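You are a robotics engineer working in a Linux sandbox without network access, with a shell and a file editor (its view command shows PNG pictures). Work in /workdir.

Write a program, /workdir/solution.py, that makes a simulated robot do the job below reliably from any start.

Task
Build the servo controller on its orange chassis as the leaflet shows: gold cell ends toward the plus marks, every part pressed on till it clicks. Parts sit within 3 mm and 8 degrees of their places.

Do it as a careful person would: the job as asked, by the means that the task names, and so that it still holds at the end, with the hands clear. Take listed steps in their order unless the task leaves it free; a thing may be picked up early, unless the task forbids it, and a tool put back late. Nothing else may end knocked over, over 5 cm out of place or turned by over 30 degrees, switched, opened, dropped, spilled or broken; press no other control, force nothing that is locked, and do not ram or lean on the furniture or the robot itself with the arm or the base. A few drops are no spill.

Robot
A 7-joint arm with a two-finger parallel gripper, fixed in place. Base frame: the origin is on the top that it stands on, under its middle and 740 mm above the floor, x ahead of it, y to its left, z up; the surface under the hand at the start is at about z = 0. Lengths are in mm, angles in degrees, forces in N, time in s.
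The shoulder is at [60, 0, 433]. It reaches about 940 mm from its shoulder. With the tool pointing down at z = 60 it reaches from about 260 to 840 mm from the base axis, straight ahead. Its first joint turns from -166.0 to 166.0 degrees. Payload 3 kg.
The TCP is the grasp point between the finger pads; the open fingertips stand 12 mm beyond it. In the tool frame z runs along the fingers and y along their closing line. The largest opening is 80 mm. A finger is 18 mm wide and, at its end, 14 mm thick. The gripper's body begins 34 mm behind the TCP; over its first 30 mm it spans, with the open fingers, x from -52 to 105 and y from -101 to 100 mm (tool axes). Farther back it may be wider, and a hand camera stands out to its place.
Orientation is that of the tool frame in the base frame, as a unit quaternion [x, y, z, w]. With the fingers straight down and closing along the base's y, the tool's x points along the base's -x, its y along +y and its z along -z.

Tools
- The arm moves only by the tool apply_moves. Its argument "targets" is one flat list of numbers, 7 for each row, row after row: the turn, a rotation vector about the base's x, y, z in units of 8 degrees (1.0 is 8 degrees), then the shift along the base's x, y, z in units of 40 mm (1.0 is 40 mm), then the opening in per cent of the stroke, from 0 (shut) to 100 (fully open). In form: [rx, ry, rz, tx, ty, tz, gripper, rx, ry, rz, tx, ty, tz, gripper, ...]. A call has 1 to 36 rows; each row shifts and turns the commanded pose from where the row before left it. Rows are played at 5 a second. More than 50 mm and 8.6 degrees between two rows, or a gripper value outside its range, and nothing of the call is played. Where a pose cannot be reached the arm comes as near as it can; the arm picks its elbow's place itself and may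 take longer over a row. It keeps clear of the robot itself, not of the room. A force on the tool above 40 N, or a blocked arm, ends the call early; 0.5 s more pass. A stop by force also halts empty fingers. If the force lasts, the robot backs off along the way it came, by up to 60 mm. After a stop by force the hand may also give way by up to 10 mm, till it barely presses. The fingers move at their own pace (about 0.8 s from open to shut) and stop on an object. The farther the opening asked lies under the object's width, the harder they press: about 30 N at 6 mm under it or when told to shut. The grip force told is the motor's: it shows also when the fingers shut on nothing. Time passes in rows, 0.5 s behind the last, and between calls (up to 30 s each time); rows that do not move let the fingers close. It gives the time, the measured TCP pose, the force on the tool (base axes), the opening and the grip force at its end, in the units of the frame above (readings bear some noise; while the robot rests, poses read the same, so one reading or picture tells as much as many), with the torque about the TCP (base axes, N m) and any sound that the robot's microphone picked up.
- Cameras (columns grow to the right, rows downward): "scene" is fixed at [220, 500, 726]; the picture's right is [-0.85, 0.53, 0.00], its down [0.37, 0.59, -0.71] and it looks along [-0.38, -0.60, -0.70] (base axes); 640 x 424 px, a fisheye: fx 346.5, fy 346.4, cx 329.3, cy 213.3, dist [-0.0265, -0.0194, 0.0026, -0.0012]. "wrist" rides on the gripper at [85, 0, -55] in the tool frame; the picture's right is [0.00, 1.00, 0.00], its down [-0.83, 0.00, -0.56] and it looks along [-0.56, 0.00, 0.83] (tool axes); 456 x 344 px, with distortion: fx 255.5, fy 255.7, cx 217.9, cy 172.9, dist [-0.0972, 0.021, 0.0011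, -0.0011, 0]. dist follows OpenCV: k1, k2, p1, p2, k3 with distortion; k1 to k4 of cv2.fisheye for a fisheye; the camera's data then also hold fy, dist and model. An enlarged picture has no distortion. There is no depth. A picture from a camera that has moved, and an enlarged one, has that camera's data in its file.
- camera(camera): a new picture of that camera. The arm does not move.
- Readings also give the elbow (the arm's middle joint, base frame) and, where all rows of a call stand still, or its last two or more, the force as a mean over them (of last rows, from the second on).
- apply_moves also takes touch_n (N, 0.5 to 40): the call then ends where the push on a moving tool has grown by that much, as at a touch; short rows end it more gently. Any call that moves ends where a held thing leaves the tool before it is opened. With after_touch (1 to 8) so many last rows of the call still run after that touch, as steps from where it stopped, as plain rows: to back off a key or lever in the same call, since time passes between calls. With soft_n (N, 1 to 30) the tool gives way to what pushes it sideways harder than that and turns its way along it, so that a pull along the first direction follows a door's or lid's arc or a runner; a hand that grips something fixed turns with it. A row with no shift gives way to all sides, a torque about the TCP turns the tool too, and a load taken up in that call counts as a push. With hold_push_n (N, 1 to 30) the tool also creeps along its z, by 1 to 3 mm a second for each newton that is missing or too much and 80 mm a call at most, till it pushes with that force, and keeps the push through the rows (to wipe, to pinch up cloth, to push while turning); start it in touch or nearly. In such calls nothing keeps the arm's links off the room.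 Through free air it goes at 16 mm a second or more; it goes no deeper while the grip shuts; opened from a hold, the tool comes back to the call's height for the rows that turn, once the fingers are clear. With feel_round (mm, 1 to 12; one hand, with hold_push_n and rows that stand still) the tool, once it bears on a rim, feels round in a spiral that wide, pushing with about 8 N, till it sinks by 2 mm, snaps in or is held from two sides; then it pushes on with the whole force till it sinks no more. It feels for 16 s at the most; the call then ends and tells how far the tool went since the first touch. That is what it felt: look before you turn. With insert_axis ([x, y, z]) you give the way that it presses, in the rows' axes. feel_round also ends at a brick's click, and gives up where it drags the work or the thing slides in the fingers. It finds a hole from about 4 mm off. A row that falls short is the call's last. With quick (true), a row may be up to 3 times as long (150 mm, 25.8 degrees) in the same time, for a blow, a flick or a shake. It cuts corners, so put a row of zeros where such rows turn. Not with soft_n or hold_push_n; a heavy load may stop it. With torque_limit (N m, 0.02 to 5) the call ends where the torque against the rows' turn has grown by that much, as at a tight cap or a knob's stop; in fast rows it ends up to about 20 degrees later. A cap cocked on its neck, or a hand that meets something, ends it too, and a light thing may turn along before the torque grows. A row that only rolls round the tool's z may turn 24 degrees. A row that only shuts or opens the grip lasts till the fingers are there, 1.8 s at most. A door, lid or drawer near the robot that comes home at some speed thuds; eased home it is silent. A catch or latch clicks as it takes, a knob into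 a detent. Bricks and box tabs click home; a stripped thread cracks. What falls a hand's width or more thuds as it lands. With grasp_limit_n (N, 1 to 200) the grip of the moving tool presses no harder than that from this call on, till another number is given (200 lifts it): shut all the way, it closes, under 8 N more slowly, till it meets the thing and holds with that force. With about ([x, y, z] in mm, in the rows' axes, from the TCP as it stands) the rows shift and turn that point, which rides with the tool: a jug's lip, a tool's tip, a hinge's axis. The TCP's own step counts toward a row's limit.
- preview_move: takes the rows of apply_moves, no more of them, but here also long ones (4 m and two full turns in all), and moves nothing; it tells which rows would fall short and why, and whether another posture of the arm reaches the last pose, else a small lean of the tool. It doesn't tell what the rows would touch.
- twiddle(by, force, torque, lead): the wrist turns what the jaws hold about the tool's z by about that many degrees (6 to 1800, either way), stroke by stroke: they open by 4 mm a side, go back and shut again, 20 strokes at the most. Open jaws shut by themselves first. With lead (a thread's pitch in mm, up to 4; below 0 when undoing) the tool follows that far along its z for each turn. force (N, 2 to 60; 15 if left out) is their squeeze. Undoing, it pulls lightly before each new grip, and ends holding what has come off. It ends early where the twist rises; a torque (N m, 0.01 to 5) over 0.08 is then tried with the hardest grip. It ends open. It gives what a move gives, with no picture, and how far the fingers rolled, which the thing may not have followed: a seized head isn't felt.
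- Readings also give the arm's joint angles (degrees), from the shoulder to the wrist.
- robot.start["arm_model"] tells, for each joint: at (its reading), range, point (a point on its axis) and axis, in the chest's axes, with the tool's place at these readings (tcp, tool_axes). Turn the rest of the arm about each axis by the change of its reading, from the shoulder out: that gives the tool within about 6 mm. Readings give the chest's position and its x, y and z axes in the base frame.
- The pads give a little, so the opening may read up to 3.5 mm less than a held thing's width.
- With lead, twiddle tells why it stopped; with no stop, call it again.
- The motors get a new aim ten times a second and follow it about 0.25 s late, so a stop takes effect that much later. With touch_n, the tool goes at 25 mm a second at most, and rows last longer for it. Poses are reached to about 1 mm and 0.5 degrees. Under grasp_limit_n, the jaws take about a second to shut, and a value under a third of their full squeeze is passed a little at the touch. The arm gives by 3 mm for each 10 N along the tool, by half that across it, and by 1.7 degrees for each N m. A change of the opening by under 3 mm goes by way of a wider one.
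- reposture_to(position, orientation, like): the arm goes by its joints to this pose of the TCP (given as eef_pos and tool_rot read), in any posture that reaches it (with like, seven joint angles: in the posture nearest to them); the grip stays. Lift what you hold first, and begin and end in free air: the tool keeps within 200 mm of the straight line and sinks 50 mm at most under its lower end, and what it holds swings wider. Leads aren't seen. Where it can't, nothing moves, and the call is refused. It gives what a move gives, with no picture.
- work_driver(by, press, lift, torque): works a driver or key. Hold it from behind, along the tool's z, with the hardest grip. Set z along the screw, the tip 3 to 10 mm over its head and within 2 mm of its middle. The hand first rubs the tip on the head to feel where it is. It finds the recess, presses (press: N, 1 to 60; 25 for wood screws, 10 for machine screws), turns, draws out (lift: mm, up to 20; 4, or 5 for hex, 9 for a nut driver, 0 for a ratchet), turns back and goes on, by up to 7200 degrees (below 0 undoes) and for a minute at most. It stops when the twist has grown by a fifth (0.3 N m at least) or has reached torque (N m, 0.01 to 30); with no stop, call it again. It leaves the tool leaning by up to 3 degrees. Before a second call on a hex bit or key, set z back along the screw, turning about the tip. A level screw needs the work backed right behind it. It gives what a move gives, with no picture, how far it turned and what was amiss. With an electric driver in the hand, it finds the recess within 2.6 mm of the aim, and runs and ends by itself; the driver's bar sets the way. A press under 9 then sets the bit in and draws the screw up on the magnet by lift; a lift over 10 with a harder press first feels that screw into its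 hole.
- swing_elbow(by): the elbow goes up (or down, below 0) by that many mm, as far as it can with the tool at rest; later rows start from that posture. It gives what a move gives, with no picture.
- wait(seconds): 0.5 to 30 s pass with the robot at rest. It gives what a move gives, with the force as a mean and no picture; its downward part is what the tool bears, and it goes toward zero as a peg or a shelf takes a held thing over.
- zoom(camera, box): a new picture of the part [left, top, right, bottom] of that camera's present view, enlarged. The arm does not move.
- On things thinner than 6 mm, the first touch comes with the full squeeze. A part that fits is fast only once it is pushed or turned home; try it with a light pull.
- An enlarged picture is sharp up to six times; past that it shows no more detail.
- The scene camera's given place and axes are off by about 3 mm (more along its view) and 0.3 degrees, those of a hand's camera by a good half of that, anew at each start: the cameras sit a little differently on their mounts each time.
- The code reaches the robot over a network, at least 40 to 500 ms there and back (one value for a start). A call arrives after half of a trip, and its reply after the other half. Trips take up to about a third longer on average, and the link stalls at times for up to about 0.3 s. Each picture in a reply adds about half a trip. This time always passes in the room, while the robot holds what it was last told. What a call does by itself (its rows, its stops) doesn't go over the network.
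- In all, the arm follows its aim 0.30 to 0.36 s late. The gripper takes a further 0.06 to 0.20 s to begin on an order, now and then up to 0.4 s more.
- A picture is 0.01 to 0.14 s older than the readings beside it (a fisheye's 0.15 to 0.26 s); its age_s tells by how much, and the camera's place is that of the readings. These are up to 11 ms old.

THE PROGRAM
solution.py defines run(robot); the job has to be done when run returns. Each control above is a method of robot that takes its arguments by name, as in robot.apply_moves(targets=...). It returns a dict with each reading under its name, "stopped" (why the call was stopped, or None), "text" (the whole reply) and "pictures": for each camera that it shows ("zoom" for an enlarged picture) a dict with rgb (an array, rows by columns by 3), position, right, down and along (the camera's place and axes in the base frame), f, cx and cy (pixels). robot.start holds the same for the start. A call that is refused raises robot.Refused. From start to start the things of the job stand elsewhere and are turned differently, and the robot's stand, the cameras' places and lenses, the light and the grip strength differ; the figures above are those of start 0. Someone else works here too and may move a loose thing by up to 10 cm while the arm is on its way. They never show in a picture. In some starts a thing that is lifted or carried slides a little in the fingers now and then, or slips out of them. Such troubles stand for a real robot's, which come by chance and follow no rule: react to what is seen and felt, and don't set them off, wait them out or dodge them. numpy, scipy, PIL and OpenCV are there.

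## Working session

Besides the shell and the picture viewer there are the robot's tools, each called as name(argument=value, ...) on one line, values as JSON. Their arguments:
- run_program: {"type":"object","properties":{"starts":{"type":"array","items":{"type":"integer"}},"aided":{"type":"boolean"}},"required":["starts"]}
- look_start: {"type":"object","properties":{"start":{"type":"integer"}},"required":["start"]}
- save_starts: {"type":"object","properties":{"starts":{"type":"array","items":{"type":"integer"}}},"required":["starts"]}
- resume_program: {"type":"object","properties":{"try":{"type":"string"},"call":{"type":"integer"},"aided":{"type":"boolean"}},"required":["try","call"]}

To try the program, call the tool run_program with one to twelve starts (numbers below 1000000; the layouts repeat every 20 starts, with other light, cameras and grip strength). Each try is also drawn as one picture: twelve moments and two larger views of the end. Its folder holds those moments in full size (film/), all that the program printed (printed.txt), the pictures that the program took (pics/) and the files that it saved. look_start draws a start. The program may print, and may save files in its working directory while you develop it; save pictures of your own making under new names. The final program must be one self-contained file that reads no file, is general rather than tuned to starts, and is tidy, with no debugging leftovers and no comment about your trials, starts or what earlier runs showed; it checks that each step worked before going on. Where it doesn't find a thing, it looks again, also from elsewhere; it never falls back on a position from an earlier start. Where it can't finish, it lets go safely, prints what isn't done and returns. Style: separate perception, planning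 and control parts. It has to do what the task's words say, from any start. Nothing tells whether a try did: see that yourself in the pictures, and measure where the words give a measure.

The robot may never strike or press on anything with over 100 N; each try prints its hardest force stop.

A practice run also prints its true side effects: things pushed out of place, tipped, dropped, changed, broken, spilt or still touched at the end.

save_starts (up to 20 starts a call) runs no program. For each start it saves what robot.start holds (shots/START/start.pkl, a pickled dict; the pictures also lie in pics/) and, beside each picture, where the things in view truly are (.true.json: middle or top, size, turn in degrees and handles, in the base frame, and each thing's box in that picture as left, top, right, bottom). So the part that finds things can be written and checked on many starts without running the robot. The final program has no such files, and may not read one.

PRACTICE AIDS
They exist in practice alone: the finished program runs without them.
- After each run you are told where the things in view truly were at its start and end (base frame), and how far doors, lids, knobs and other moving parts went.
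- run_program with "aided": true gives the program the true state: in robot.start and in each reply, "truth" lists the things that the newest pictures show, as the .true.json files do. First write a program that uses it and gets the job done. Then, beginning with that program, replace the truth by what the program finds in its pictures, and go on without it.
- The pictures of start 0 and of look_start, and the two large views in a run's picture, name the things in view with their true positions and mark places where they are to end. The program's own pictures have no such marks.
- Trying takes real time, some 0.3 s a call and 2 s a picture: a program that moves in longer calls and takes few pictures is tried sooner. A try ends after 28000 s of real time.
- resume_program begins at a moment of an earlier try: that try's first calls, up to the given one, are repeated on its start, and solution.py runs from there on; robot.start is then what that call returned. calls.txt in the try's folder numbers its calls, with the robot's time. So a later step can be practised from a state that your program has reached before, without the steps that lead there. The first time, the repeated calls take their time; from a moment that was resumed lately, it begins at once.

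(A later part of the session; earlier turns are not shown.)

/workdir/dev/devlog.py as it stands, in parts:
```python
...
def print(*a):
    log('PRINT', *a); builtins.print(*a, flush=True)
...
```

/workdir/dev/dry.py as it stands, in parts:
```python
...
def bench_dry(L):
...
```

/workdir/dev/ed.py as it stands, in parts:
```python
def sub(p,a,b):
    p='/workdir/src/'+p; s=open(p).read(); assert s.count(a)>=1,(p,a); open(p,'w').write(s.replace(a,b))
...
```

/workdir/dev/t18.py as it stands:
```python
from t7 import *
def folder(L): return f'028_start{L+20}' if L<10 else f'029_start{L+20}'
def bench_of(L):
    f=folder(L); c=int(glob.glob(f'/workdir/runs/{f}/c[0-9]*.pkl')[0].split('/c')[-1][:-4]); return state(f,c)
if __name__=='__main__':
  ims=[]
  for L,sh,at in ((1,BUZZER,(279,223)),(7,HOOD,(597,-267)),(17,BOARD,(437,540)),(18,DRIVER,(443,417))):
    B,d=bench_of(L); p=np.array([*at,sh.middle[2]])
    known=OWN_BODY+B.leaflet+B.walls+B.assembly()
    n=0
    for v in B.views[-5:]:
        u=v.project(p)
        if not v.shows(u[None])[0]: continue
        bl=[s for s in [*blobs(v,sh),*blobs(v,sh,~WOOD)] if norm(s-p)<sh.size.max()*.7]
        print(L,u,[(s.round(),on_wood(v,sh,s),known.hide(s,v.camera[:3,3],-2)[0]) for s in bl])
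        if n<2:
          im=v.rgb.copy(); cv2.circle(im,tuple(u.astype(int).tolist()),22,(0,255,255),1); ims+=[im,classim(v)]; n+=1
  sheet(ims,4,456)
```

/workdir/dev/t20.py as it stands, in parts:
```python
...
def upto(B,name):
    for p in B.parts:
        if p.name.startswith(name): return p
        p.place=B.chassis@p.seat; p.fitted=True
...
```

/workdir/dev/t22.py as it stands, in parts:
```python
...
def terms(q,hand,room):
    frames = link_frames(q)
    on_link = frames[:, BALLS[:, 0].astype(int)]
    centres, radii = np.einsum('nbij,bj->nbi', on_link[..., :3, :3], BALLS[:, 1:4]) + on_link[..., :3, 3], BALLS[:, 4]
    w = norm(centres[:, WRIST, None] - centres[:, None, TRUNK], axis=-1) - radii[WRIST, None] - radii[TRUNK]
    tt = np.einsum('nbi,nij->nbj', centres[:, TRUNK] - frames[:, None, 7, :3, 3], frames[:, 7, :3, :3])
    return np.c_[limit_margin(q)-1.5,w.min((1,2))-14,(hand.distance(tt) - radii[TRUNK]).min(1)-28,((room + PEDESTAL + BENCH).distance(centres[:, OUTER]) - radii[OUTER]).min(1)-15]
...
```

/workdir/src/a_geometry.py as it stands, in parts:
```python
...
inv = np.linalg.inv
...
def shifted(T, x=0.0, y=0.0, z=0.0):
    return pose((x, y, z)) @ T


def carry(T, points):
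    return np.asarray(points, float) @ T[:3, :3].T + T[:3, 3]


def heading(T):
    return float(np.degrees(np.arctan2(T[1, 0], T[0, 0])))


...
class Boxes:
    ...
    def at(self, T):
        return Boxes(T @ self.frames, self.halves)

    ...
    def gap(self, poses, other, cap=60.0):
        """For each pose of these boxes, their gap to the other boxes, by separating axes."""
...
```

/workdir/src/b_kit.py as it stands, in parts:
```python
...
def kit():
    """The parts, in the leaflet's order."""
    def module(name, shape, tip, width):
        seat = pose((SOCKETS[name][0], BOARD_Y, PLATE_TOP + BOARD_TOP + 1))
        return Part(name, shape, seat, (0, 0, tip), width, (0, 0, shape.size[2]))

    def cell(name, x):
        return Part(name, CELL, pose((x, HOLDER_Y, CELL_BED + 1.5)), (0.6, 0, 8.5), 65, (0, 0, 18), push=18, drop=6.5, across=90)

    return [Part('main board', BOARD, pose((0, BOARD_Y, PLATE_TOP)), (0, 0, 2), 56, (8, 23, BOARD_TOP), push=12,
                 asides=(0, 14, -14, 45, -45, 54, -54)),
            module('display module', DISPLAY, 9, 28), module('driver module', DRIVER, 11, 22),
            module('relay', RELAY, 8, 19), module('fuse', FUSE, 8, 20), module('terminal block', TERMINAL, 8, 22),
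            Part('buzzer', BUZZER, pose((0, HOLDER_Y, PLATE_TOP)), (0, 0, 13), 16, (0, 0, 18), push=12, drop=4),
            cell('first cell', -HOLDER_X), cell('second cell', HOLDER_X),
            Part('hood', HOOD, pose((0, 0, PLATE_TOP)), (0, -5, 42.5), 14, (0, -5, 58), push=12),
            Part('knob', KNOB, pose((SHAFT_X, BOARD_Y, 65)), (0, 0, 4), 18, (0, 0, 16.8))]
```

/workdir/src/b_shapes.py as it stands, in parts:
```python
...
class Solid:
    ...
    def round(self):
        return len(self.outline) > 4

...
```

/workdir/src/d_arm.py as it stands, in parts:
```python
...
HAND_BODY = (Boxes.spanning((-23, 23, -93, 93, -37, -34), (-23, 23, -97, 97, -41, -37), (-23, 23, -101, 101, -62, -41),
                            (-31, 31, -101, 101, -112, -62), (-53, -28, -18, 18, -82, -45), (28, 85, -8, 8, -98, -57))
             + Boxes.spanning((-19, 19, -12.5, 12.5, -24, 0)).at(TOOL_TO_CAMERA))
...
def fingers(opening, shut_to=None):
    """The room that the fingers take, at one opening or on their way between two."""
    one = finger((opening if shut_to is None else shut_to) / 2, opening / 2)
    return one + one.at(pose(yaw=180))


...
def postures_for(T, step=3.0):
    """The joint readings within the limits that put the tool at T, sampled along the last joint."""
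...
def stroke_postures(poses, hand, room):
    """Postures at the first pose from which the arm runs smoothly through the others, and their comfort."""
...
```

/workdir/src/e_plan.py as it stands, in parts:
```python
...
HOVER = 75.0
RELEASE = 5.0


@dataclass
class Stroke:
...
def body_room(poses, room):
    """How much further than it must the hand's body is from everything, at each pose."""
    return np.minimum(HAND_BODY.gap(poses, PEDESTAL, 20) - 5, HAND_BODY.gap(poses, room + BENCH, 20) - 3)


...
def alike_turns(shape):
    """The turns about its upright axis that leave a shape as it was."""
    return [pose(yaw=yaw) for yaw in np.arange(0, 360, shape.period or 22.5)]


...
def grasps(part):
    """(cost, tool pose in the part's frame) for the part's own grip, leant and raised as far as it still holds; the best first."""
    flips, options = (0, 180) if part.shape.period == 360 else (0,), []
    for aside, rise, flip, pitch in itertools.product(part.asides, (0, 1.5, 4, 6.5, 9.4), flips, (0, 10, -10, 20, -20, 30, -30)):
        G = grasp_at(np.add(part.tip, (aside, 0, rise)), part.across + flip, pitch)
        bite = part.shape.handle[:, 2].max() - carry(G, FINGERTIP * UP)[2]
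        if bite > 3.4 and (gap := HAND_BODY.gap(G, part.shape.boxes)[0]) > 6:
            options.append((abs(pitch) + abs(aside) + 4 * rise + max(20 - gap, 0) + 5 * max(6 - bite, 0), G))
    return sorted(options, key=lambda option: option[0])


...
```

```bash
cd /workdir; cat src/g_job.py dev/devlog.py
```

```text
# ======================================================================================
# Control: the job
# ======================================================================================

BEARINGS = (0, -40, -80, 40, 80)
LINE_UP = 18.0
TRIES = 8
FEELERS = 24


class Scout:
    """Moves the camera about to learn where things are."""

    def __init__(self, arm, bench):
        self.arm, self.bench = arm, bench

    def look_from(self, options, target, room):
        """A picture from the best of the (cost, tool pose) options, or None if the arm gets to none of them."""
        try:
            self.arm.travel(plan_look(options, target, room, self.arm.posture), room)
        except Trouble as trouble:
            print(f'Could not look at {np.round(target[:2])}: {trouble}')
            return None
        return self.arm.look()

    def look_at(self, target, distance, yaw=None, lean=22):
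        """A picture of the target from above, with the hand leaning by about this much, and turned by the yaw if given."""
        yaws = [(0, y) for y in range(0, 360, 30)] if yaw is None else [(abs(y), yaw + y) for y in (0, 20, -20, 40, -40)]
        return self.look_from([(cost + abs(pitch - lean), aimed_at(target, distance, y, pitch))
                               for cost, y in yaws for pitch in (0, 22, 40)], target, self.bench.room())

    def overlook(self, bearing, radius, room):
        """A picture of the bench in this direction, from high up."""
        target = carry(pose((60, 0, 0), bearing), (radius, 0, 0))
        return self.look_from([(abs(turn) / 3 + (30 - pitch), aimed_at(target, 520, bearing + turn, pitch))
                               for turn in (0, 30, -30, 60, -60) for pitch in (30, 20, 8)], target, room)

    def survey(self):
        """Sweep over the bench, keeping above everything and over wood that has been seen, and find the chassis."""
        bench, best = self.bench, (LIKELY, None)
        self.arm.move(shifted(self.arm.aim, z=max(330 - self.arm.aim[2, 3], 0)))
        bench.views.append(self.arm.look())
        for offset, radius in ((0, 340), (15, 420), (-15, 260)):
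            for bearing in BEARINGS:
                bench.map_out()
                view = self.overlook(bearing + offset, radius, bench.room() + Boxes.spanning((-900, 1200, -1200, 1200, 0, 275)))
                if view is not None:
                    bench.views.append(view)
                    for spot in blobs(view, CHASSIS) if best[0] < 0.75 else []:
                        best = max(best, locate(view, CHASSIS, spot), key=lambda fit: fit[0])
            if best[1] is not None:
                bench.chassis = best[1]
                bench.map_out()
                bench.find_leaflet()
                bench.map_out()
                return
        raise Trouble('the chassis was not found')

    def measure_chassis(self):
        """Look at the chassis from all round, for its exact place, the camera's mount and the plus marks."""
        bench, views = self.bench, []
        for turn in range(0, 360, 45):
            distance, lean = (150, 0) if turn % 90 else (260, 40)
            views += filter(None, [self.look_at(carry(bench.chassis, (0, -10, PLATE_TOP)), distance, heading(bench.chassis) + turn, lean)])
        if len(views) < 4:
            raise Trouble('the chassis could not be seen from enough sides')
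        bench.chassis, self.arm.mount = calibrate(CHASSIS, bench.chassis, views, self.arm.mount)
        log('chassis', bench.chassis[:3, 3], heading(bench.chassis), (self.arm.mount - TOOL_TO_CAMERA)[:3, 3], turn_between(TOOL_TO_CAMERA, self.arm.mount), len(views), [round(likeness(v, CHASSIS, bench.chassis), 2) for v in views])  # DEV
        if np.median([likeness(view, CHASSIS, bench.chassis) for view in views]) < LIKELY:
            raise Trouble('the chassis does not look as it should')
        for cell in (part for part in bench.parts if part.shape is CELL):
            if plus_end(views, bench.chassis, cell.seat[0, 3]) < 0:
                cell.seat = cell.seat @ pose(yaw=180)

    def search_for(self, parts):
        bench = self.bench
        return Search(parts, bench.assembly(fine=True), OWN_BODY + bench.leaflet + bench.walls + bench.loose())

    def scan(self, search):
        """Enlarge each patch of the last picture that may be one of the parts searched for."""
        zooms = []
        for shape, spot in search.leads(self.arm.wide):
            span = max(0.7 * shape.size.max(), 30)
            view = next((view for at, size, view in zooms if size == span and norm((at - spot)[:2]) < 0.35 * span), None)
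            if view is None:
                view = self.arm.zoom(spot + CUBE * (span, span, 10))
                zooms.append((spot, span, view))
            search.judge(view, shape, spot)

    def take_stock(self):
        """Find the loose parts and the cell rest."""
        bench, rest = self.bench, Part('cell rest', CELL_REST)
        search = self.search_for(bench.parts + [rest])
        for bearing in (0, -35, -70, 35, 70):
            view = self.overlook(bearing, 330, bench.room())
            if view is not None:
                bench.views.append(view)
                self.scan(search)
        for thing, sighting in search.best(LIKELY):
            thing.place = sighting.place
            log('found', thing.name, round(sighting.score, 2), thing.place[:2, 3], round(heading(thing.place)), truth(thing, thing.place))  # DEV
        if rest.place is not None:
            bench.cell_rest = CELL_REST.boxes.at(rest.place)
        bench.map_out()
        keep_map(bench)  # DEV

    def dump(self):  # DEV
        self.arm.look(); log('TRUTH', [t for t in (W[0].truth or []) if t['tilt'] > 5 or t['foot_top_z'][0] > 1])  # DEV
  # DEV
    def seek(self, parts):
        """Find parts anew: round where they were last, then all over the bench, and at whatever looks a bit like them."""
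        bench, search = self.bench, self.search_for(parts)

        def looks():
            for near in (part.last_seen * (1, 1, 0) for part in parts if part.last_seen is not None):
                yield self.look_at(near, 330)
                yield self.look_at(near, 400, heading(self.arm.tool) + 270)
            for radius in (520, 260):
                for bearing in (-90, -45, 0, 45, 90):
                    yield self.overlook(bearing + CHANCE.uniform(-15, 15), radius + CHANCE.uniform(-50, 50), bench.room())
                for hint in sorted((s for s in search.sightings if s.score < GOOD), key=lambda sighting: -sighting.score)[:4]:
                    yield self.look_at(hint.place[:3, 3], 220 + hint.shape.size.max() / 2)

        for _ in filter(None, looks()):
            self.scan(search)
            log('  seek', [p.name for p in parts], [(round(s.score, 2), s.place[:3, 3]) for s in search.sightings])  # DEV
            if len(list(search.best(GOOD))) == len(parts):
                break
        for part, sighting in search.best(LIKELY):
            bench.note(part, sighting.place)
        bench.map_out()


@dataclass
class Hold:
    """A part in the fingers, with the pose that it rested in, the tool's pose in the part's frame, and the opening."""
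    part: Part
    rest: np.ndarray
    grasp: np.ndarray
    width: float

    @property
    def load(self):
        return self.part.shape.bounds.at(inv(self.grasp))


class Fitter:
    """Takes the parts and presses them on."""

    def __init__(self, arm, bench, scout):
        self.arm, self.bench, self.scout, self.hold = arm, bench, scout, None

    def fit(self, part):
        """Get one part on, trying again after a mishap."""
        for _ in range(TRIES):
            try:
                lost = [other for other in self.bench.parts if other.place is None]
                if lost:
                    self.scout.seek(lost)
                if part.place is None:
                    raise Trouble('it was not found')
                grips = seating_grasps(part, self.bench, self.arm.posture)
                if not grips:
                    raise Trouble('the hand cannot get to its seat')
                picks = plan_pick(part, part.place, grips, self.bench, self.arm.posture)
                if not picks:
                    self.fetch(part)
                elif self.take(part, picks):
                    return self.seat(part)
            except Trouble as trouble:
                print(f'Trouble with the {part.name}: {trouble}')
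                self.recover()
        raise Trouble(f'the {part.name} would not go on')

    def recover(self):
        """Rise clear of the work, and set down what the fingers still hold."""
        arm = self.arm
        arm.move(rests=4)
        if self.hold and arm.width < self.hold.width - 4:
            print(f'The {self.hold.part.name} has slipped out of the fingers.')
            self.hold.part.last_seen, self.hold = arm.tool[:3, 3], None
            self.scout.dump()  # DEV
        arm.move(shifted(arm.aim, z=max(120 - arm.aim[2, 3], 0)), step=12)
        if self.hold:
            self.park()

    def close_in(self, part, strokes):
        """Come down over the part, looking twice; returns the tool's poses down to the grip, or None if the part has moved."""
        arm, bench, planned = self.arm, self.bench, part.place
        stroke = arm.travel(strokes, bench.room())
        arm.go(stroke.poses[0], stroke.opening)
        views = [arm.study(part.shape, planned, 12)]
        score, place = locate(views[0], part.shape, carry(planned, part.shape.middle), [planned])
        log(' hover', round(score, 2), round(stroke.cost), round(stroke.opening), arm.posture.round(), truth(part, planned))  # DEV
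        if score < 0.5:
            print(f'The {part.name} is not where it was.')
            return bench.note(part, None)
        bench.note(part, nearest_alike(part.shape, place, planned))
        if apart(part.place, planned) > 8 or norm(turn_between(planned, part.place)) > 12:
            return None
        run = inv(planned) @ stroke.poses
        arm.go(part.place @ run[2], touch_n=6)
        views.append(arm.study(part.shape, part.place))
        place = refine(part.shape, part.place, views, (2, 1.5, 1, 0.6), (0, 1, 2, 5))
        log('  z', (place - part.place)[:3, 3], round(likeness(views[1], part.shape, place), 2))  # DEV
        place = refine(part.shape, bench.settled(part.shape, place), views, (1.5, 1, 0.6))
        if likeness(views[1], part.shape, place) < 0.5:
            arm.go(stroke.poses[0])
            return None
        part.place = nearest_alike(part.shape, place, planned)
        return part.place @ run

    def take(self, part, strokes):
        """Go down to the part, grip it and lift it; tells whether it was still there to be taken."""
        arm, poses = self.arm, self.close_in(part, strokes)
        if poses is None:
            return False
        opening = arm.opening
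        if not (arm.move(poses[-2], touch_n=6) and arm.move(poses[-1], step=3, touch_n=4)):
            arm.move(poses[-2])
            arm.move(poses[0])
            raise Trouble('the fingers met something')
        arm.move(opening=0, rests=3, grasp_limit_n=6)
        arm.move(rests=3, grasp_limit_n=200)
        part.place = squeezed(part.shape, part.place, arm.tool)[0]
        view = arm.study(part.shape, part.place)
        place = refine(part.shape, part.place, [view], (2, 1.5, 1, 0.6))
        if likeness(view, part.shape, place) < 0.5:
            turned = locate(view, part.shape, carry(part.place, part.shape.middle), [part.place])
            place = max((likeness(view, part.shape, place) + 0.1, place), turned, key=lambda fit: fit[0])[1]
            place = nearest_alike(part.shape, place, part.place)
        log('  shut', arm.width, (arm.tool - arm.aim)[:3, 3], (place - part.place)[:3, 3], turn_between(part.place, place), round(likeness(view, part.shape, place), 2), truth(part, place, arm.tool), 'in tool', (inv(view.tool) @ place)[:3, 3], round(heading(inv(view.tool) @ place), 1))  # DEV
        if arm.width < 0.6 * part.shape.size.min() and arm.width < part.width - 4:
            arm.move(opening=opening, rests=2)
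            arm.move(poses[-2])
            arm.move(poses[0])
            raise Trouble('the fingers shut on nothing')
        self.hold = Hold(part, place, inv(place) @ view.tool, arm.width)
        self.bench.note(part, None)
        arm.go(poses[-2], step=6)
        arm.go(poses[0])
        return True

    def check_hold(self):
        if self.arm.width < self.hold.width - 4:
            raise Trouble('the fingers have shut')

    def park(self, keep_off=Boxes()):
        """Set the held part down on a free spot."""
        arm, hold = self.arm, self.hold
        grips = seating_grasps(hold.part, self.bench, arm.posture)
        strokes, _ = plan_parking(hold.part, hold.grasp, hold.rest, grips, self.bench, arm.posture, keep_off)
        stroke = arm.travel(strokes, self.bench.room(), hold.load)
        log(' park at', stroke.target[:2, 3], 'lean', round(np.degrees(np.arccos(-0.99999 * stroke.poses[-1][2, 2]))))  # DEV
        self.check_hold()
        if arm.move(stroke.poses[-2], touch_n=3):
            arm.move(shifted(stroke.poses[-1], z=-3), step=1.5, touch_n=2.5)
        self.let_go(12)
        self.bench.note(hold.part, stroke.target)
        arm.go(shifted(arm.aim, z=12))
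        arm.go(stroke.poses[0])

    def let_go(self, by):
        self.check_hold()
        self.hold = None
        self.arm.move(opening=self.arm.width + by, rests=2)

    def fetch(self, part, keep_off=Boxes(), depth=2):
        """Move a part that cannot be taken for its seat as it lies to a spot where it can; or first one that is in its way."""
        picks = plan_fetch(part, self.bench, self.arm.posture, keep_off)
        if not picks and not depth:
            raise Trouble('there is no room to take it')
        if not picks:
            other, needed = in_the_way(part, self.bench, self.arm.posture)
            print(f'The {other.name} is in the way of the {part.name}.')
            self.fetch(other, keep_off + needed, depth - 1)
        elif self.take(part, picks):
            self.park(keep_off)

    def seat(self, part):
        """Lower the held part into its seat, let go of it there, and press it on."""
        arm, bench, hold = self.arm, self.bench, self.hold
        centred = hold.grasp @ pose((0, carry(inv(hold.grasp), part.tip)[1], 0))
        stroke = arm.travel(plan_seating(part, centred, part.drop + 0.5, bench, arm.posture), bench.room(), hold.load)
        log(' seat', round(stroke.cost), arm.posture.round(), 'centred by', (inv(hold.grasp) @ centred)[:3, 3])  # DEV
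        goal, clicks = stroke.target @ centred, arm.clicks
        arm.go(shifted(goal, z=LINE_UP), touch_n=4)
        self.find_way_in(part, goal)
        self.let_go(RELEASE + 1)
        bench.note(part, stroke.target)
        arm.go(shifted(arm.aim, z=20), step=7)
        arm.go(shifted(goal, z=HOVER))
        if arm.clicks <= clicks and not self.press(part):
            raise Trouble('it did not click')
        part.fitted = True

    def find_way_in(self, part, goal):
        """Lower the held part till it is just over its seat; where it stands on a rim, lift it a little and try beside that."""
        arm, hole = self.arm, Hole()
        for _ in range(FEELERS):
            if arm.ease_down(goal[2, 3] + part.drop, 0.4 * part.push):
                log('  in   ', (inv(goal) @ arm.tool)[:3, 3], arm.force @ goal[:3, :3])  # DEV
                return
            log('  touch', (inv(goal) @ arm.tool)[:3, 3], arm.force @ goal[:3, :3])  # DEV
            self.check_hold()
            hole.missed((arm.tool - goal)[:2, 3], arm.force[:2])
            above = arm.tool[2, 3] - goal[2, 3] + 2
            arm.go(shifted(arm.aim, z=goal[2, 3] + above - arm.aim[2, 3]))
            arm.go(shifted(goal, *hole.likeliest(), above), rests=2)
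        raise Trouble('it found no way in')

    def press(self, part):
        """Press on a part that lies in its seat with the shut fingertips; tells whether it clicked."""
        arm, clicks = self.arm, self.arm.clicks
        arm.go(opening=0)
        stroke = arm.travel(plan_press(part, self.bench, arm.posture), self.bench.room())
        arm.go(shifted(stroke.poses[-1], z=14), touch_n=4)
        arm.move(shifted(stroke.poses[-1], z=part.drop + 1), step=1, rests=2, touch_n=2)
        arm.ease_down(stroke.poses[-1][2, 3] - 3, part.push)
        log('  press', part.name, (arm.tool - stroke.poses[-1])[:3, 3], arm.force, arm.clicks)  # DEV
        arm.go(stroke.poses[0])
        return arm.clicks > clicks


def assemble(arm, bench):
    fitter = Fitter(arm, bench, Scout(arm, bench))
    for part in bench.parts:
        if not part.fitted:
            checkpoint(part, arm, bench)  # DEV
            fitter.fit(part)


def run(robot):
    robot = Watched(robot)  # DEV
    arm = Arm(robot)
    bench = Bench(arm.tool[:2, 3], robot.start['pictures']['scene']['position'])
    scout = Scout(arm, bench)
    scout.survey()
    scout.measure_chassis()
    scout.take_stock()
    assemble(arm, bench)


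import json, time, sys
np.set_printoptions(suppress=True, precision=1, linewidth=200)
KEPT = [0]
def log(*a):
    with open('log.txt', 'a') as f: builtins.print(f'[{KEPT[0]}]', *a, file=f)
import builtins
def print(*a):
    log('PRINT', *a); builtins.print(*a, flush=True)
def clock():
    return round(time.process_time())
def keep(p, arm):
    KEPT[0] += 1
    n = f'p{KEPT[0]:03d}'
    cv2.imwrite(n + '.png', np.asarray(p['rgb'])[:, :, ::-1])
    json.dump({**{k: (x.tolist() if hasattr(x, 'tolist') else x) for k, x in p.items() if k != 'rgb'}, 'opening': arm.width, 'tool': arm.wide.tool.tolist(), 'mount': arm.mount.tolist()}, open(n + '.json', 'w'))
def keep_map(B):
    import pickle
    pickle.dump({'wood': B.wood, 'chassis': B.chassis, 'places': [p.place for p in B.parts], **{k: (getattr(B, k).frames, getattr(B, k).halves) for k in ('walls', 'leaflet', 'cell_rest', 'strangers', 'scene_camera')}}, open('bench.pkl', 'wb'))
import pickle
W = [None]
class Watched:
    def __init__(self, robot, calls=0):
        self.r, self.calls, self.truth = robot, calls, None
        self.start, self.Refused = robot.start, robot.Refused
        W[0] = self
    def __getattr__(self, name):
        def call(**k):
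            reply = getattr(self.r, name)(**k)
            self.calls += 1
            if reply.get('truth') and name == 'camera': self.truth = reply['truth']
            return reply
        return call
def truth(part, T, axes=None):
    t = W[0].truth
    if not t: return ''
    t = t['things'] if isinstance(t, dict) else t
    name = {'hood': 'controller hood', 'first cell': 'lithium cell', 'second cell': 'lithium cell'}.get(part.name, part.name)
    c = carry(T, part.shape.middle)
    t = sorted([x for x in t if x['name'] == name], key=lambda x: norm(np.array(x['centre']) - c))
    if not t: return 'T?'
    d = np.array(t[0]['centre']) - c
    if axes is not None: d = d @ axes[:3, :3]
    per = part.shape.period or 1e-9
    return f"T{d} yaw {(t[0]['yaw'] - heading(T) + per / 2) % per - per / 2:.1f} tilt {t[0].get('tilt')}"
def plain(x):
    if isinstance(x, Boxes): return ('B', x.frames, x.halves)
    if isinstance(x, View): return ('V', {**vars(x), 'blurs': {}})
    if isinstance(x, Part): return ('P', {k: v for k, v in vars(x).items() if k != 'shape'})
    if isinstance(x, list): return ('L', [plain(i) for i in x])
    return ('X', x)
def unplain(x):
    if x[0] == 'B': return Boxes(x[1], x[2])
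    if x[0] == 'V':
        v = View.__new__(View); v.__dict__.update(x[1]); return v
    if x[0] == 'P':
        p = next(p for p in kit() if p.name == x[1]['name'])
        p.place, p.fitted = x[1]['place'], x[1]['fitted']
        p.seat[:3, :3] = x[1]['seat'][:3, :3]
        return p
    if x[0] == 'L': return [unplain(i) for i in x[1]]
    return x[1]
def checkpoint(part, arm, bench):
    log(f'== {part.name}  cpu {clock()} call {W[0].calls}')
    pickle.dump({'bench': {k: plain(v) for k, v in vars(bench).items()}, 'mount': arm.mount, 'aim': arm.aim, 'opening': arm.opening, 'clicks': arm.clicks, 'biases': arm.camera_biases, 'kept': KEPT[0]},
                open(f'c{W[0].calls}.pkl', 'wb'))
def restore(robot, folder, call):
    d = pickle.load(open(f'/workdir/runs/{folder}/c{call}.pkl', 'rb'))
    robot = Watched(robot, call)
    arm = Arm(robot); arm.mount, arm.aim, arm.opening = d['mount'], d['aim'], d['opening']; KEPT[0] = d['kept']; arm.clicks, arm.camera_biases = d['clicks'], d['biases']; arm.aim = arm.tool
    bench = Bench((0, 0), (0, 0, 0)); bench.__dict__.update({k: unplain(v) for k, v in d['bench'].items()})
    return arm, bench
```

```bash
cd /workdir/dev; cat dry.py t23.py t20.py; cat t7.py | head -40; cat lib.py
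```

```text
from t18 import *
import builtins, re as _re
LOG=[]
def log(*a): LOG.append(' '.join(map(str,a)))
def checkpoint(*a): pass
def keep(*a): pass
def truth(*a): return ''
import t7, lib
G=dict(vars(lib)); G.update(log=log,checkpoint=checkpoint,keep=keep,truth=truth,print=log)
for f in ('f_control','g_job'): exec(compile(open(f'/workdir/src/{f}.py').read(),f,'exec'),G)
class FakeArm(G['Arm']):
    def __init__(self,aim):
        q=postures_for(aim); self.posture=q[(comfort(q,HAND_BODY,Boxes())-abs(q[:,2])/200).argmax()]; self.tool=self.aim=aim; self.opening=self.width=80; self.clicks=0; self.force=np.zeros(3); self.held=None
    def move(self,T=None,opening=None,**k):
        if opening is not None: self.opening=min(opening,80); self.width=max(self.opening,self.held or 0)
        if T is not None:
            for s in np.linspace(0,1,5)[1:]:
                X=twist(np.r_[0,0,0,s*turn_between(self.aim,T)])@self.aim; X[:3,3]=self.aim[:3,3]+s*(T-self.aim)[:3,3]
                q=postures_for(X,1.0)
                if not len(q): raise Trouble('DRY unreachable')
                self.posture=q[norm(q-self.posture,axis=1).argmin()]
            self.tool=self.aim=T
        return True
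    def ease_down(self,level,most):
        if self.opening==0 and self.held is None: self.clicks+=1
        return self.move(shifted(self.aim,z=level-self.aim[2,3]))
    def swing(self,goal): self.posture=goal; self.tool=self.aim=link_frames(goal)[0,7]
class Dry(G['Fitter']):
    def take(self,part,strokes):
        arm=self.arm; s=arm.travel(strokes,self.bench.room()); arm.go(s.poses[-1],s.opening)
        log(' take',part.name,round(s.cost),'lean',round(np.degrees(np.arccos(-.99999*s.poses[-1][2,2]))),'at',(inv(part.place)@s.poses[-1])[:3,3].round())
        part.place=squeezed(part.shape,part.place,s.poses[-1])[0]
        arm.held=np.ptp(carry(part.place,part.shape.corners)@s.poses[-1][:3,1]) if part.shape.size.max()<100 else part.width; arm.move(opening=0)
        self.hold=G['Hold'](part,part.place,inv(part.place)@s.poses[-1],arm.width); self.bench.note(part,None); arm.go(s.poses[0]); return True
    def let_go(self,by):
        super().let_go(by); self.arm.held=None
TRUE={(1,'buzzer'):(279,223,0),(7,'hood'):(597,-267,153),(17,'main board'):(437,540,90),(18,'driver module'):(443,417,49)}
RESTS={16:(228.5,-113.5,91),18:(208.7,-20.2,38),9:(126,-156,-45)}
def bench_dry(L):
    B,d=bench_of(L)
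    for v in B.views: v.clear=v.clear>0
    if L in RESTS: B.cell_rest=CELL_REST.boxes.at(pose((*RESTS[L][:2],0),RESTS[L][2]))
    elif len(B.cell_rest.frames): B.cell_rest=CELL_REST.boxes.at(B.cell_rest.frames[0]@pose(-CELL_REST.middle))
    for p in B.parts:
        if p.place is None: x,y,a=TRUE[L,p.name]; p.place=pose((x,y,0),a)
        p.place=B.settled(p.shape,p.place)
    B.map_out(); return B,d
def dry(B,aim,verbose=False):
    LOG.clear(); arm=FakeArm(aim); F=Dry(arm,B,None); G['TRIES']=4; t=time.time(); ok=True
    try:
        for p in B.parts:
            if not p.fitted: F.fit(p)
    except Trouble as e: log('FAILED',e); ok=False
    bad=[l for l in LOG if verbose or 'Trouble' in l or 'FAILED' in l or 'way of' in l]
    return f"ok {ok} parks {sum('park' in l for l in LOG)} t {time.time()-t:.0f} "+('\n' if verbose else ' | ').join(dict.fromkeys(bad) if not verbose else bad)
if __name__=='__main__':
    Ls=[int(a) for a in sys.argv[1:] if a!='v'] or range(20)
    for L in Ls:
        B,d=bench_dry(L); builtins.print(L,B.chassis[:2,3].round(),round(heading(B.chassis)),dry(B,d['aim'],'v' in sys.argv),flush=True)
from t22 import *
def why(B,part,pitches):
  room=B.room(part,fine=True)
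  for c,G in grasps(part):
    for turn in alike_turns(part.shape):
      seat=B.chassis@part.seat@turn
      P=np.array([shifted(seat@G,z=z) for z in (HOVER,50,25,part.drop)])
      claws=fingers(part.width+RELEASE,part.width); load=part.shape.bounds.at(inv(G))
      q=postures_for(P[0]); t=terms(q,HAND_BODY+claws+load,B.room(part)) if len(q) else np.zeros((1,4))
      builtins.print(round(c),round(heading(P[-1])),round(np.degrees(np.arcsin(P[-1][2,0]))), body_room(P,room).round(1), claws.gap(P,room,10).min().round(1), len(stroke_postures(P,HAND_BODY+claws+load,B.room(part))[0]), t[t.min(1).argmax()].round())
if __name__=='__main__':
  for L,name,pit in ((1,'first',(0,8,-8,16,-16)),(3,'relay',(0,12,-12,24,-24,34))):
    B,d=bench_dry(L); part=upto(B,name); builtins.print(L,name,(B.chassis@part.seat)[:3,3]); why(B,part,pit)
from dry import *
def upto(B,name):
    for p in B.parts:
        if p.name.startswith(name): return p
        p.place=B.chassis@p.seat; p.fitted=True
if __name__=='__main__':
  for L,name in ((1,'disp'),(11,'main'),(15,'relay'),(15,'relay'),(15,'relay'),(16,'fuse'),(18,'second'),(18,'second'),(18,'second'),(7,'disp'),(0,'hood')):
    B,d=bench_dry(L); part=upto(B,name); builtins.print(L,name,part.place[:3,3],heading(part.place),(inv(B.chassis)@part.place)[:3,3]); t=time.time()
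    picks=rough_picks(part,B.room(part,fine=True),FakeArm(d['aim']).posture); builtins.print('  t',time.time()-t)
    for s in picks[:1]:
        T=s.poses[-1]; held,turn=squeezed(part.shape,part.place,T)
        builtins.print(f'  cost {s.cost:.0f} yaw {heading(T):.0f} lean {np.degrees(np.arccos(-.9999*T[2,2])):.0f} camup {T[2,0]>0} open {s.opening:.0f} turn {turn:.0f}',(held-part.place)[:2,3],'tip',carry(inv(held)@T,(0,0,12)),'bite',-PADS.gap(inv(held)@T,part.shape.core),s.posture.round())
from lib import *
import pickle
exec(open('/workdir/dev/devlog.py').read().split('import pickle\nW')[1].join(['W','']))
def state(folder,call):
    d = pickle.load(open(f'/workdir/runs/{folder}/c{call}.pkl', 'rb'))
    bench = Bench((0, 0), (0, 0, 0)); bench.__dict__.update({k: unplain(v) for k, v in d['bench'].items()})
    return bench,d
if __name__=='__main__':
    B,d=state('015_start0',175)
    part=B.parts[3]; near=postures_for(d['aim'])[0]
    save('m.png',cv2.resize(mapim(B),None,fx=1.5,fy=1.5))
    room=B.room(part,fine=True)
    st=[s for c,T,w in rough_grasps(part) for e,o in openings(w) for s in clear_stroke(run_in(T),o,.6*w,room,c+e)]
    print(len(st),len(cheapest(st,room,near)),free_spots(part,B))
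    for c,T,w in rough_grasps(part):
        P=np.array(run_in(T)); g=(HAND_BODY+fingers(w+8)).gap(P,PEDESTAL,60).min()
        if g>0: print(round(heading(T)),round(np.degrees(np.arccos(-T[2,2]))),round(g),round(HAND_BODY.gap(P,room+BENCH,20).min()),round(fingers(w+8).gap(P,room,20).min()),len(stroke_postures(P,HAND_BODY,room)[0]),len(postures_for(T)))
import glob, json, sys, time
for f in ('a_geometry','b_shapes','b_kit','c_vision','c_search','c_world','d_arm','e_plan'):
    try: exec(compile(open(f'/workdir/src/{f}.py').read(),f,'exec'))
    except FileNotFoundError: pass
from util import load, save
np.set_printoptions(precision=2,suppress=True,linewidth=170)
def mk(p,mount=np.eye(4),opening=80):
    c=load(p); v=View(c,mount)
    if 'dist' in c: v=View(c,mount,v.given@inv(TOOL_TO_CAMERA),opening)
    return v
def draw(v,shape,T,im=None,k=2,col=(0,255,255)):
    if im is None: im=cv2.resize(v.rgb,None,fx=k,fy=k,interpolation=cv2.INTER_CUBIC)
    for u in v.project(carry(T,shape.edges(v.eye(T))[:,:3])): cv2.circle(im,tuple(np.clip(((u+.5)*k-.5)*8,-1e5,1e5).round().astype(int).tolist()),8,col,-1,cv2.LINE_AA,3)
    return im
def dims(shape,obs,reach=1.0,show=None):
    """obs: list of (T,[views]); estimates plane offsets with free level poses"""
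    cols={};A=[];b=[];w=[]
    def col(k): return cols.setdefault(k,len(cols))
    for oi,(T,views) in enumerate(obs):
        for v in views:
            m=match_edges(v,shape,T,reach); r=m.misses(T); P=carry(T,m.rows[:,:3]); u0=v.project(P)
            G=np.stack([dot(v.project(P+e*.01)-u0,m.normals)/.01 for e in T[:3,:3].T],-1)
            for i,row in enumerate(m.rows):
                s=shape.solids[int(row[14])];e={}
                if row[12]: N=np.array([row[6:9]]);D=N.T
                else: N=np.array([row[6:9],row[9:12]]);D=np.linalg.pinv(N)
                for n,d in zip(N,D.T):
                    nl=s.frame[:3,:3].T@n; ax=abs(nl).argmax()
                    if s.round and abs(nl[2])<.5:
                        e[col((int(row[14]),'r'))]=G[i]@d
                        if not np.allclose(s.outline.mean(0),0): e[col((int(row[14]),'cx'))]=G[i]@d*nl[0];e[col((int(row[14]),'cy'))]=G[i]@d*nl[1]
                    else: e[col((int(row[14]),'xyz'[ax]+'-+'[int(nl[ax]>0)]))]=G[i]@d
                A.append(e);b.append(-r[i]);w.append(m.weights[i])
    M=np.zeros((len(A),len(cols)))
    for i,e in enumerate(A):
        for k,x in e.items(): M[i,k]=x
    b=np.array(b);w=np.array(w);x=np.zeros(len(cols))
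    for sp in (6,4,2,1.5,1,1):
        ww=w/(1+((M@x-b)/sp)**2)**2; H=(M.T*ww)@M; x=np.linalg.solve(H+np.eye(len(x))*2,(M.T*ww)@b)
    for i,s in enumerate(shape.solids):
        if show and i not in show: continue
        base={'x-':s.outline[:,0].min(),'x+':s.outline[:,0].max(),'y-':s.outline[:,1].min(),'y+':s.outline[:,1].max(),'z-':s.low,'z+':s.high,'r':np.ptp(s.outline[:,0])/2,'cx':s.outline[:,0].mean(),'cy':s.outline[:,1].mean()}
        print('  ',i,' '.join(f"{k}{base[k]:.1f}>{base[k]+x[cols[i,k]]*(-1 if k[-1]=='-' else 1):.2f}" for k in base if (i,k) in cols and H[cols[i,k],cols[i,k]]>15))
def classim(v):
    im=np.zeros(v.classes.shape+(3,),np.uint8)+np.uint8([255,0,255])
    for b,c in ((WOOD,(170,130,80)),(LIGHT,(230,230,230)),(DARK,(20,20,20)),(RED,(200,0,0)),(ORANGE,(255,120,0)),(PURPLE,(120,0,200)),(BLUE,(0,60,255)),(GREEN,(0,180,0)),(YELLOW,(255,255,0))): im[(v.classes&b)>0]=c
    return im
def mapim(B):
    im=cv2.resize(np.where(B.wood[...,None],np.uint8([200,170,120]),np.uint8([90,90,90])),None,fx=2,fy=2,interpolation=cv2.INTER_NEAREST)
    for boxes,c in ((B.walls,(255,255,255)),(B.leaflet,(0,255,255)),(B.strangers,(255,0,0)),(B.assembly()+B.loose(),(0,0,255)),(OWN_BODY,(0,0,0))):
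        for f,h in zip(boxes.frames,boxes.halves):
            P=carry(f,np.array(list(itertools.product((1,-1),repeat=3)))*h)
            u=((P[:,:2]-GRID[0,0,:2])/GRID_STEP*2+1).astype(np.int32)
            cv2.polylines(im,[cv2.convexHull(u)],True,c,1)
            if boxes is B.strangers: cv2.putText(im,f'{2*h[2]:.0f}',tuple(u.mean(0).astype(int).tolist()),0,.33,(255,255,0))
    return im
def log(*a): print(*a)
def pv(run,n):
    c=load(f'/workdir/runs/{run}/p{n:03d}.png'); return View(c,np.array(c['tool']),np.array(c['mount']),c['opening'])
def sheet(ims,cols=3,w=608,name='m.png'):
    ims=[cv2.resize(i,(w,int(w*.754)),interpolation=cv2.INTER_AREA) for i in ims]
    while len(ims)%cols: ims.append(ims[0]*0)
    save(name,np.vstack([np.hstack(ims[i:i+cols]) for i in range(0,len(ims),cols)]))
```

```bash
cd /workdir/dev; export OMP_NUM_THREADS=1; export PYTHONPATH=.:$PYTHONPATH; cat > t24.py <<'E'
from t23 import *
B,d=bench_dry(3); part=upto(B,'buzz'); builtins.print((B.chassis@part.seat)[:3,3],heading(B.chassis))
room=B.room(part,fine=True)
for c,G in grasps(part):
    for turn in alike_turns(part.shape):
      seat=B.chassis@part.seat@turn
      P=np.array([shifted(seat@G,z=z) for z in (HOVER,50,25,part.drop-.8)])
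      claws=fingers(part.width+RELEASE,part.width); load=part.shape.bounds.at(inv(G))
      br=body_room(P,room); cg=claws.gap(P,room,10).min()
      if br.min()<-6 or cg<-2: continue
      q=postures_for(P[0]); t=terms(q,HAND_BODY+claws+load,B.room(part)) if len(q) else np.zeros((1,4))
      builtins.print(round(c),'tip',carry(G,(0,0,12)).round(1),round(heading(turn)),round(np.degrees(np.arcsin(P[-1][2,0]))), br.round(1), cg.round(1), len(stroke_postures(P,HAND_BODY+claws+load,B.room(part))[0]), t[t.min(1).argmax()].round())
E
python t24.py
```

```text
[ 168.27 -168.28   23.25] -134.8129342133362
4 tip [ 0.  0. 13.] 45 0 [ 8.8  8.8  8.8 -3. ] -0.3 37 [12. 70. 15. 42.]
4 tip [ 0.  0. 13.] 112 0 [ 4.4  4.4  4.4 -5.6] -0.3 51 [12. 77. 18. 58.]
4 tip [ 0.  0. 13.] -135 0 [15.  15.  11.4 -1.9] -0.3 44 [12. 77. 42. 58.]
4 tip [ 0.  0. 13.] -68 0 [15.  15.   8.9 -2.5] -0.3 52 [12. 67. 38. 41.]
18 tip [ 0.   0.  14.5] 45 0 [ 8.8  8.8  8.8 -3. ] 1.2 37 [12. 70. 16. 42.]
18 tip [ 0.   0.  14.5] 112 0 [ 4.4  4.4  4.4 -4.1] 1.2 51 [12. 78. 19. 59.]
18 tip [ 0.   0.  14.5] -135 0 [15.  15.  11.4 -1.9] 1.2 44 [12. 78. 43. 59.]
18 tip [ 0.   0.  14.5] -68 0 [15.  15.   8.9 -2.5] 1.2 52 [12. 67. 39. 42.]
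22 tip [ 0.   0.  14.6] 45 10 [15.  15.  15.  11.6] -0.3 30 [16. 92. 27. 61.]
22 tip [ 0.   0.  14.6] 68 10 [10.1  6.9  6.9  6.9] -0.3 27 [ 15. 107.  15.  78.]
22 tip [ 0.   0.  14.6] 90 10 [10.   6.8  6.8  6.8] -0.3 31 [ 15. 107.  15.  78.]
22 tip [ 0.   0.  14.6] 112 10 [15.  15.  15.   5.1] -0.3 31 [ 16. 103.  29.  76.]
22 tip [ 0.   0.  14.6] 135 10 [13.8 13.8  8.   1.3] -0.3 34 [16. 97. 17. 69.]
22 tip [ 0.   0.  14.6] -135 10 [15.  12.1  4.3 -1.9] -0.3 19 [ 7. 51. 29. 39.]
22 tip [ 0.   0.  14.6] 45 -10 [ 2.6  2.6  0.3 -3.1] -0.3 17 [ 6. 46.  3. 24.]
22 tip [ 0.   0.  14.6] -135 -10 [15.  15.  15.   1.8] -0.3 35 [ 16. 104.  48.  78.]
22 tip [ 0.   0.  14.6] -112 -10 [15. 15. 15.  2.] -0.3 36 [ 15. 107.  48.  78.]
22 tip [ 0.   0.  14.6] -90 -10 [15.  15.  15.   2.1] -0.3 42 [ 15. 107.  48.  78.]
22 tip [ 0.   0.  14.6] -68 -10 [15.  15.  15.   3.5] -0.3 36 [17. 90. 48. 62.]
22 tip [ 0.   0.  14.6] -45 -10 [13.8 13.8  8.   1.3] -0.3 34 [16. 64. 17. 39.]
```

```bash
cd /workdir/dev; export OMP_NUM_THREADS=1; export PYTHONPATH=.:$PYTHONPATH; cat ed.py; python - <<'E'
from ed import *
sub('b_kit',"(0, 0, 13), 16,","(0, 0, 7.1), 16,")
sub('e_plan',"""    for aside, rise, flip, pitch in itertools.product(part.asides, (0, 1.5, 4, 6.5, 9.4), flips, (0, 10, -10, 20, -20, 30, -30)):
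""","""    for aside, rise, flip, pitch in itertools.product(part.asides, RISES, flips, LEANS):
""")
sub('e_plan',"RELEASE = 5.0\n","RELEASE = 5.0\nRISES = (0, 1.5, 4, 6.5, 9.4)\nLEANS = (0, 5, -5, 10, -10, 20, -20, 30, -30)\n")
E
(python dry.py 0 1 2 3 4 5 6 7 8 9 > d1.txt 2>&1 &  python dry.py 10 11 12 13 14 15 16 17 18 19 > d2.txt 2>&1; wait); cat d1.txt d2.txt
```

```text
def sub(p,a,b):
    p='/workdir/src/'+p; s=open(p).read(); assert s.count(a)>=1,(p,a); open(p,'w').write(s.replace(a,b))
def span(p,a,b,new):
    p='/workdir/src/'+p; s=open(p).read(); i=s.index(a); j=s.index(b,i) if b else len(s); open(p,'w').write(s[:i]+new+s[j:])
0 [270. -50.] -90 ok True parks 3 t 23 
1 [297.  85.] -45 ok True parks 2 t 22 
2 [270. -50.] -90 ok True parks 2 t 21 
3 [ 191. -191.] -135 ok False parks 0 t 6 Trouble with the buzzer: the hand cannot get to its seat | FAILED the buzzer would not go on
4 [270.  50.] -90 ok True parks 3 t 25 
5 [270. 150.] -90 ok True parks 2 t 18 
6 [270. 250.] -90 ok True parks 3 t 29 
7 [368.  14.] -45 ok True parks 2 t 31 
8 [270. 150.] -90 ok True parks 3 t 25 
9 [297. -85.] -135 ok True parks 1 t 17 
10 [270.  50.] -90 ok True parks 4 t 33 
11 [368. -14.] -135 ok True parks 4 t 31 
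12 [297. -85.] -135 ok True parks 4 t 30 Trouble with the hood: there is no clear way for the arm
13 [270. 150.] -90 ok True parks 1 t 13 
14 [270. 150.] -90 ok True parks 3 t 26 
15 [ 270. -150.] -90 ok True parks 2 t 29 
16 [270.  50.] -90 ok True parks 3 t 38 
17 [270. 250.] -90 ok True parks 2 t 23 
18 [368.  56.] -135 ok True parks 3 t 51 
19 [297. -85.] -135 ok True parks 5 t 28 Trouble with the hood: there is no clear way for the armTraceback (most recent call last):
  File "<stdin>", line 2, in <module>
  File "/workdir/dev/ed.py", line 2, in sub
    p='/workdir/src/'+p; s=open(p).read(); assert s.count(a)>=1,(p,a); open(p,'w').write(s.replace(a,b))
                           ~~~~^^^
FileNotFoundError: [Errno 2] No such file or directory: '/workdir/src/b_kit'
```

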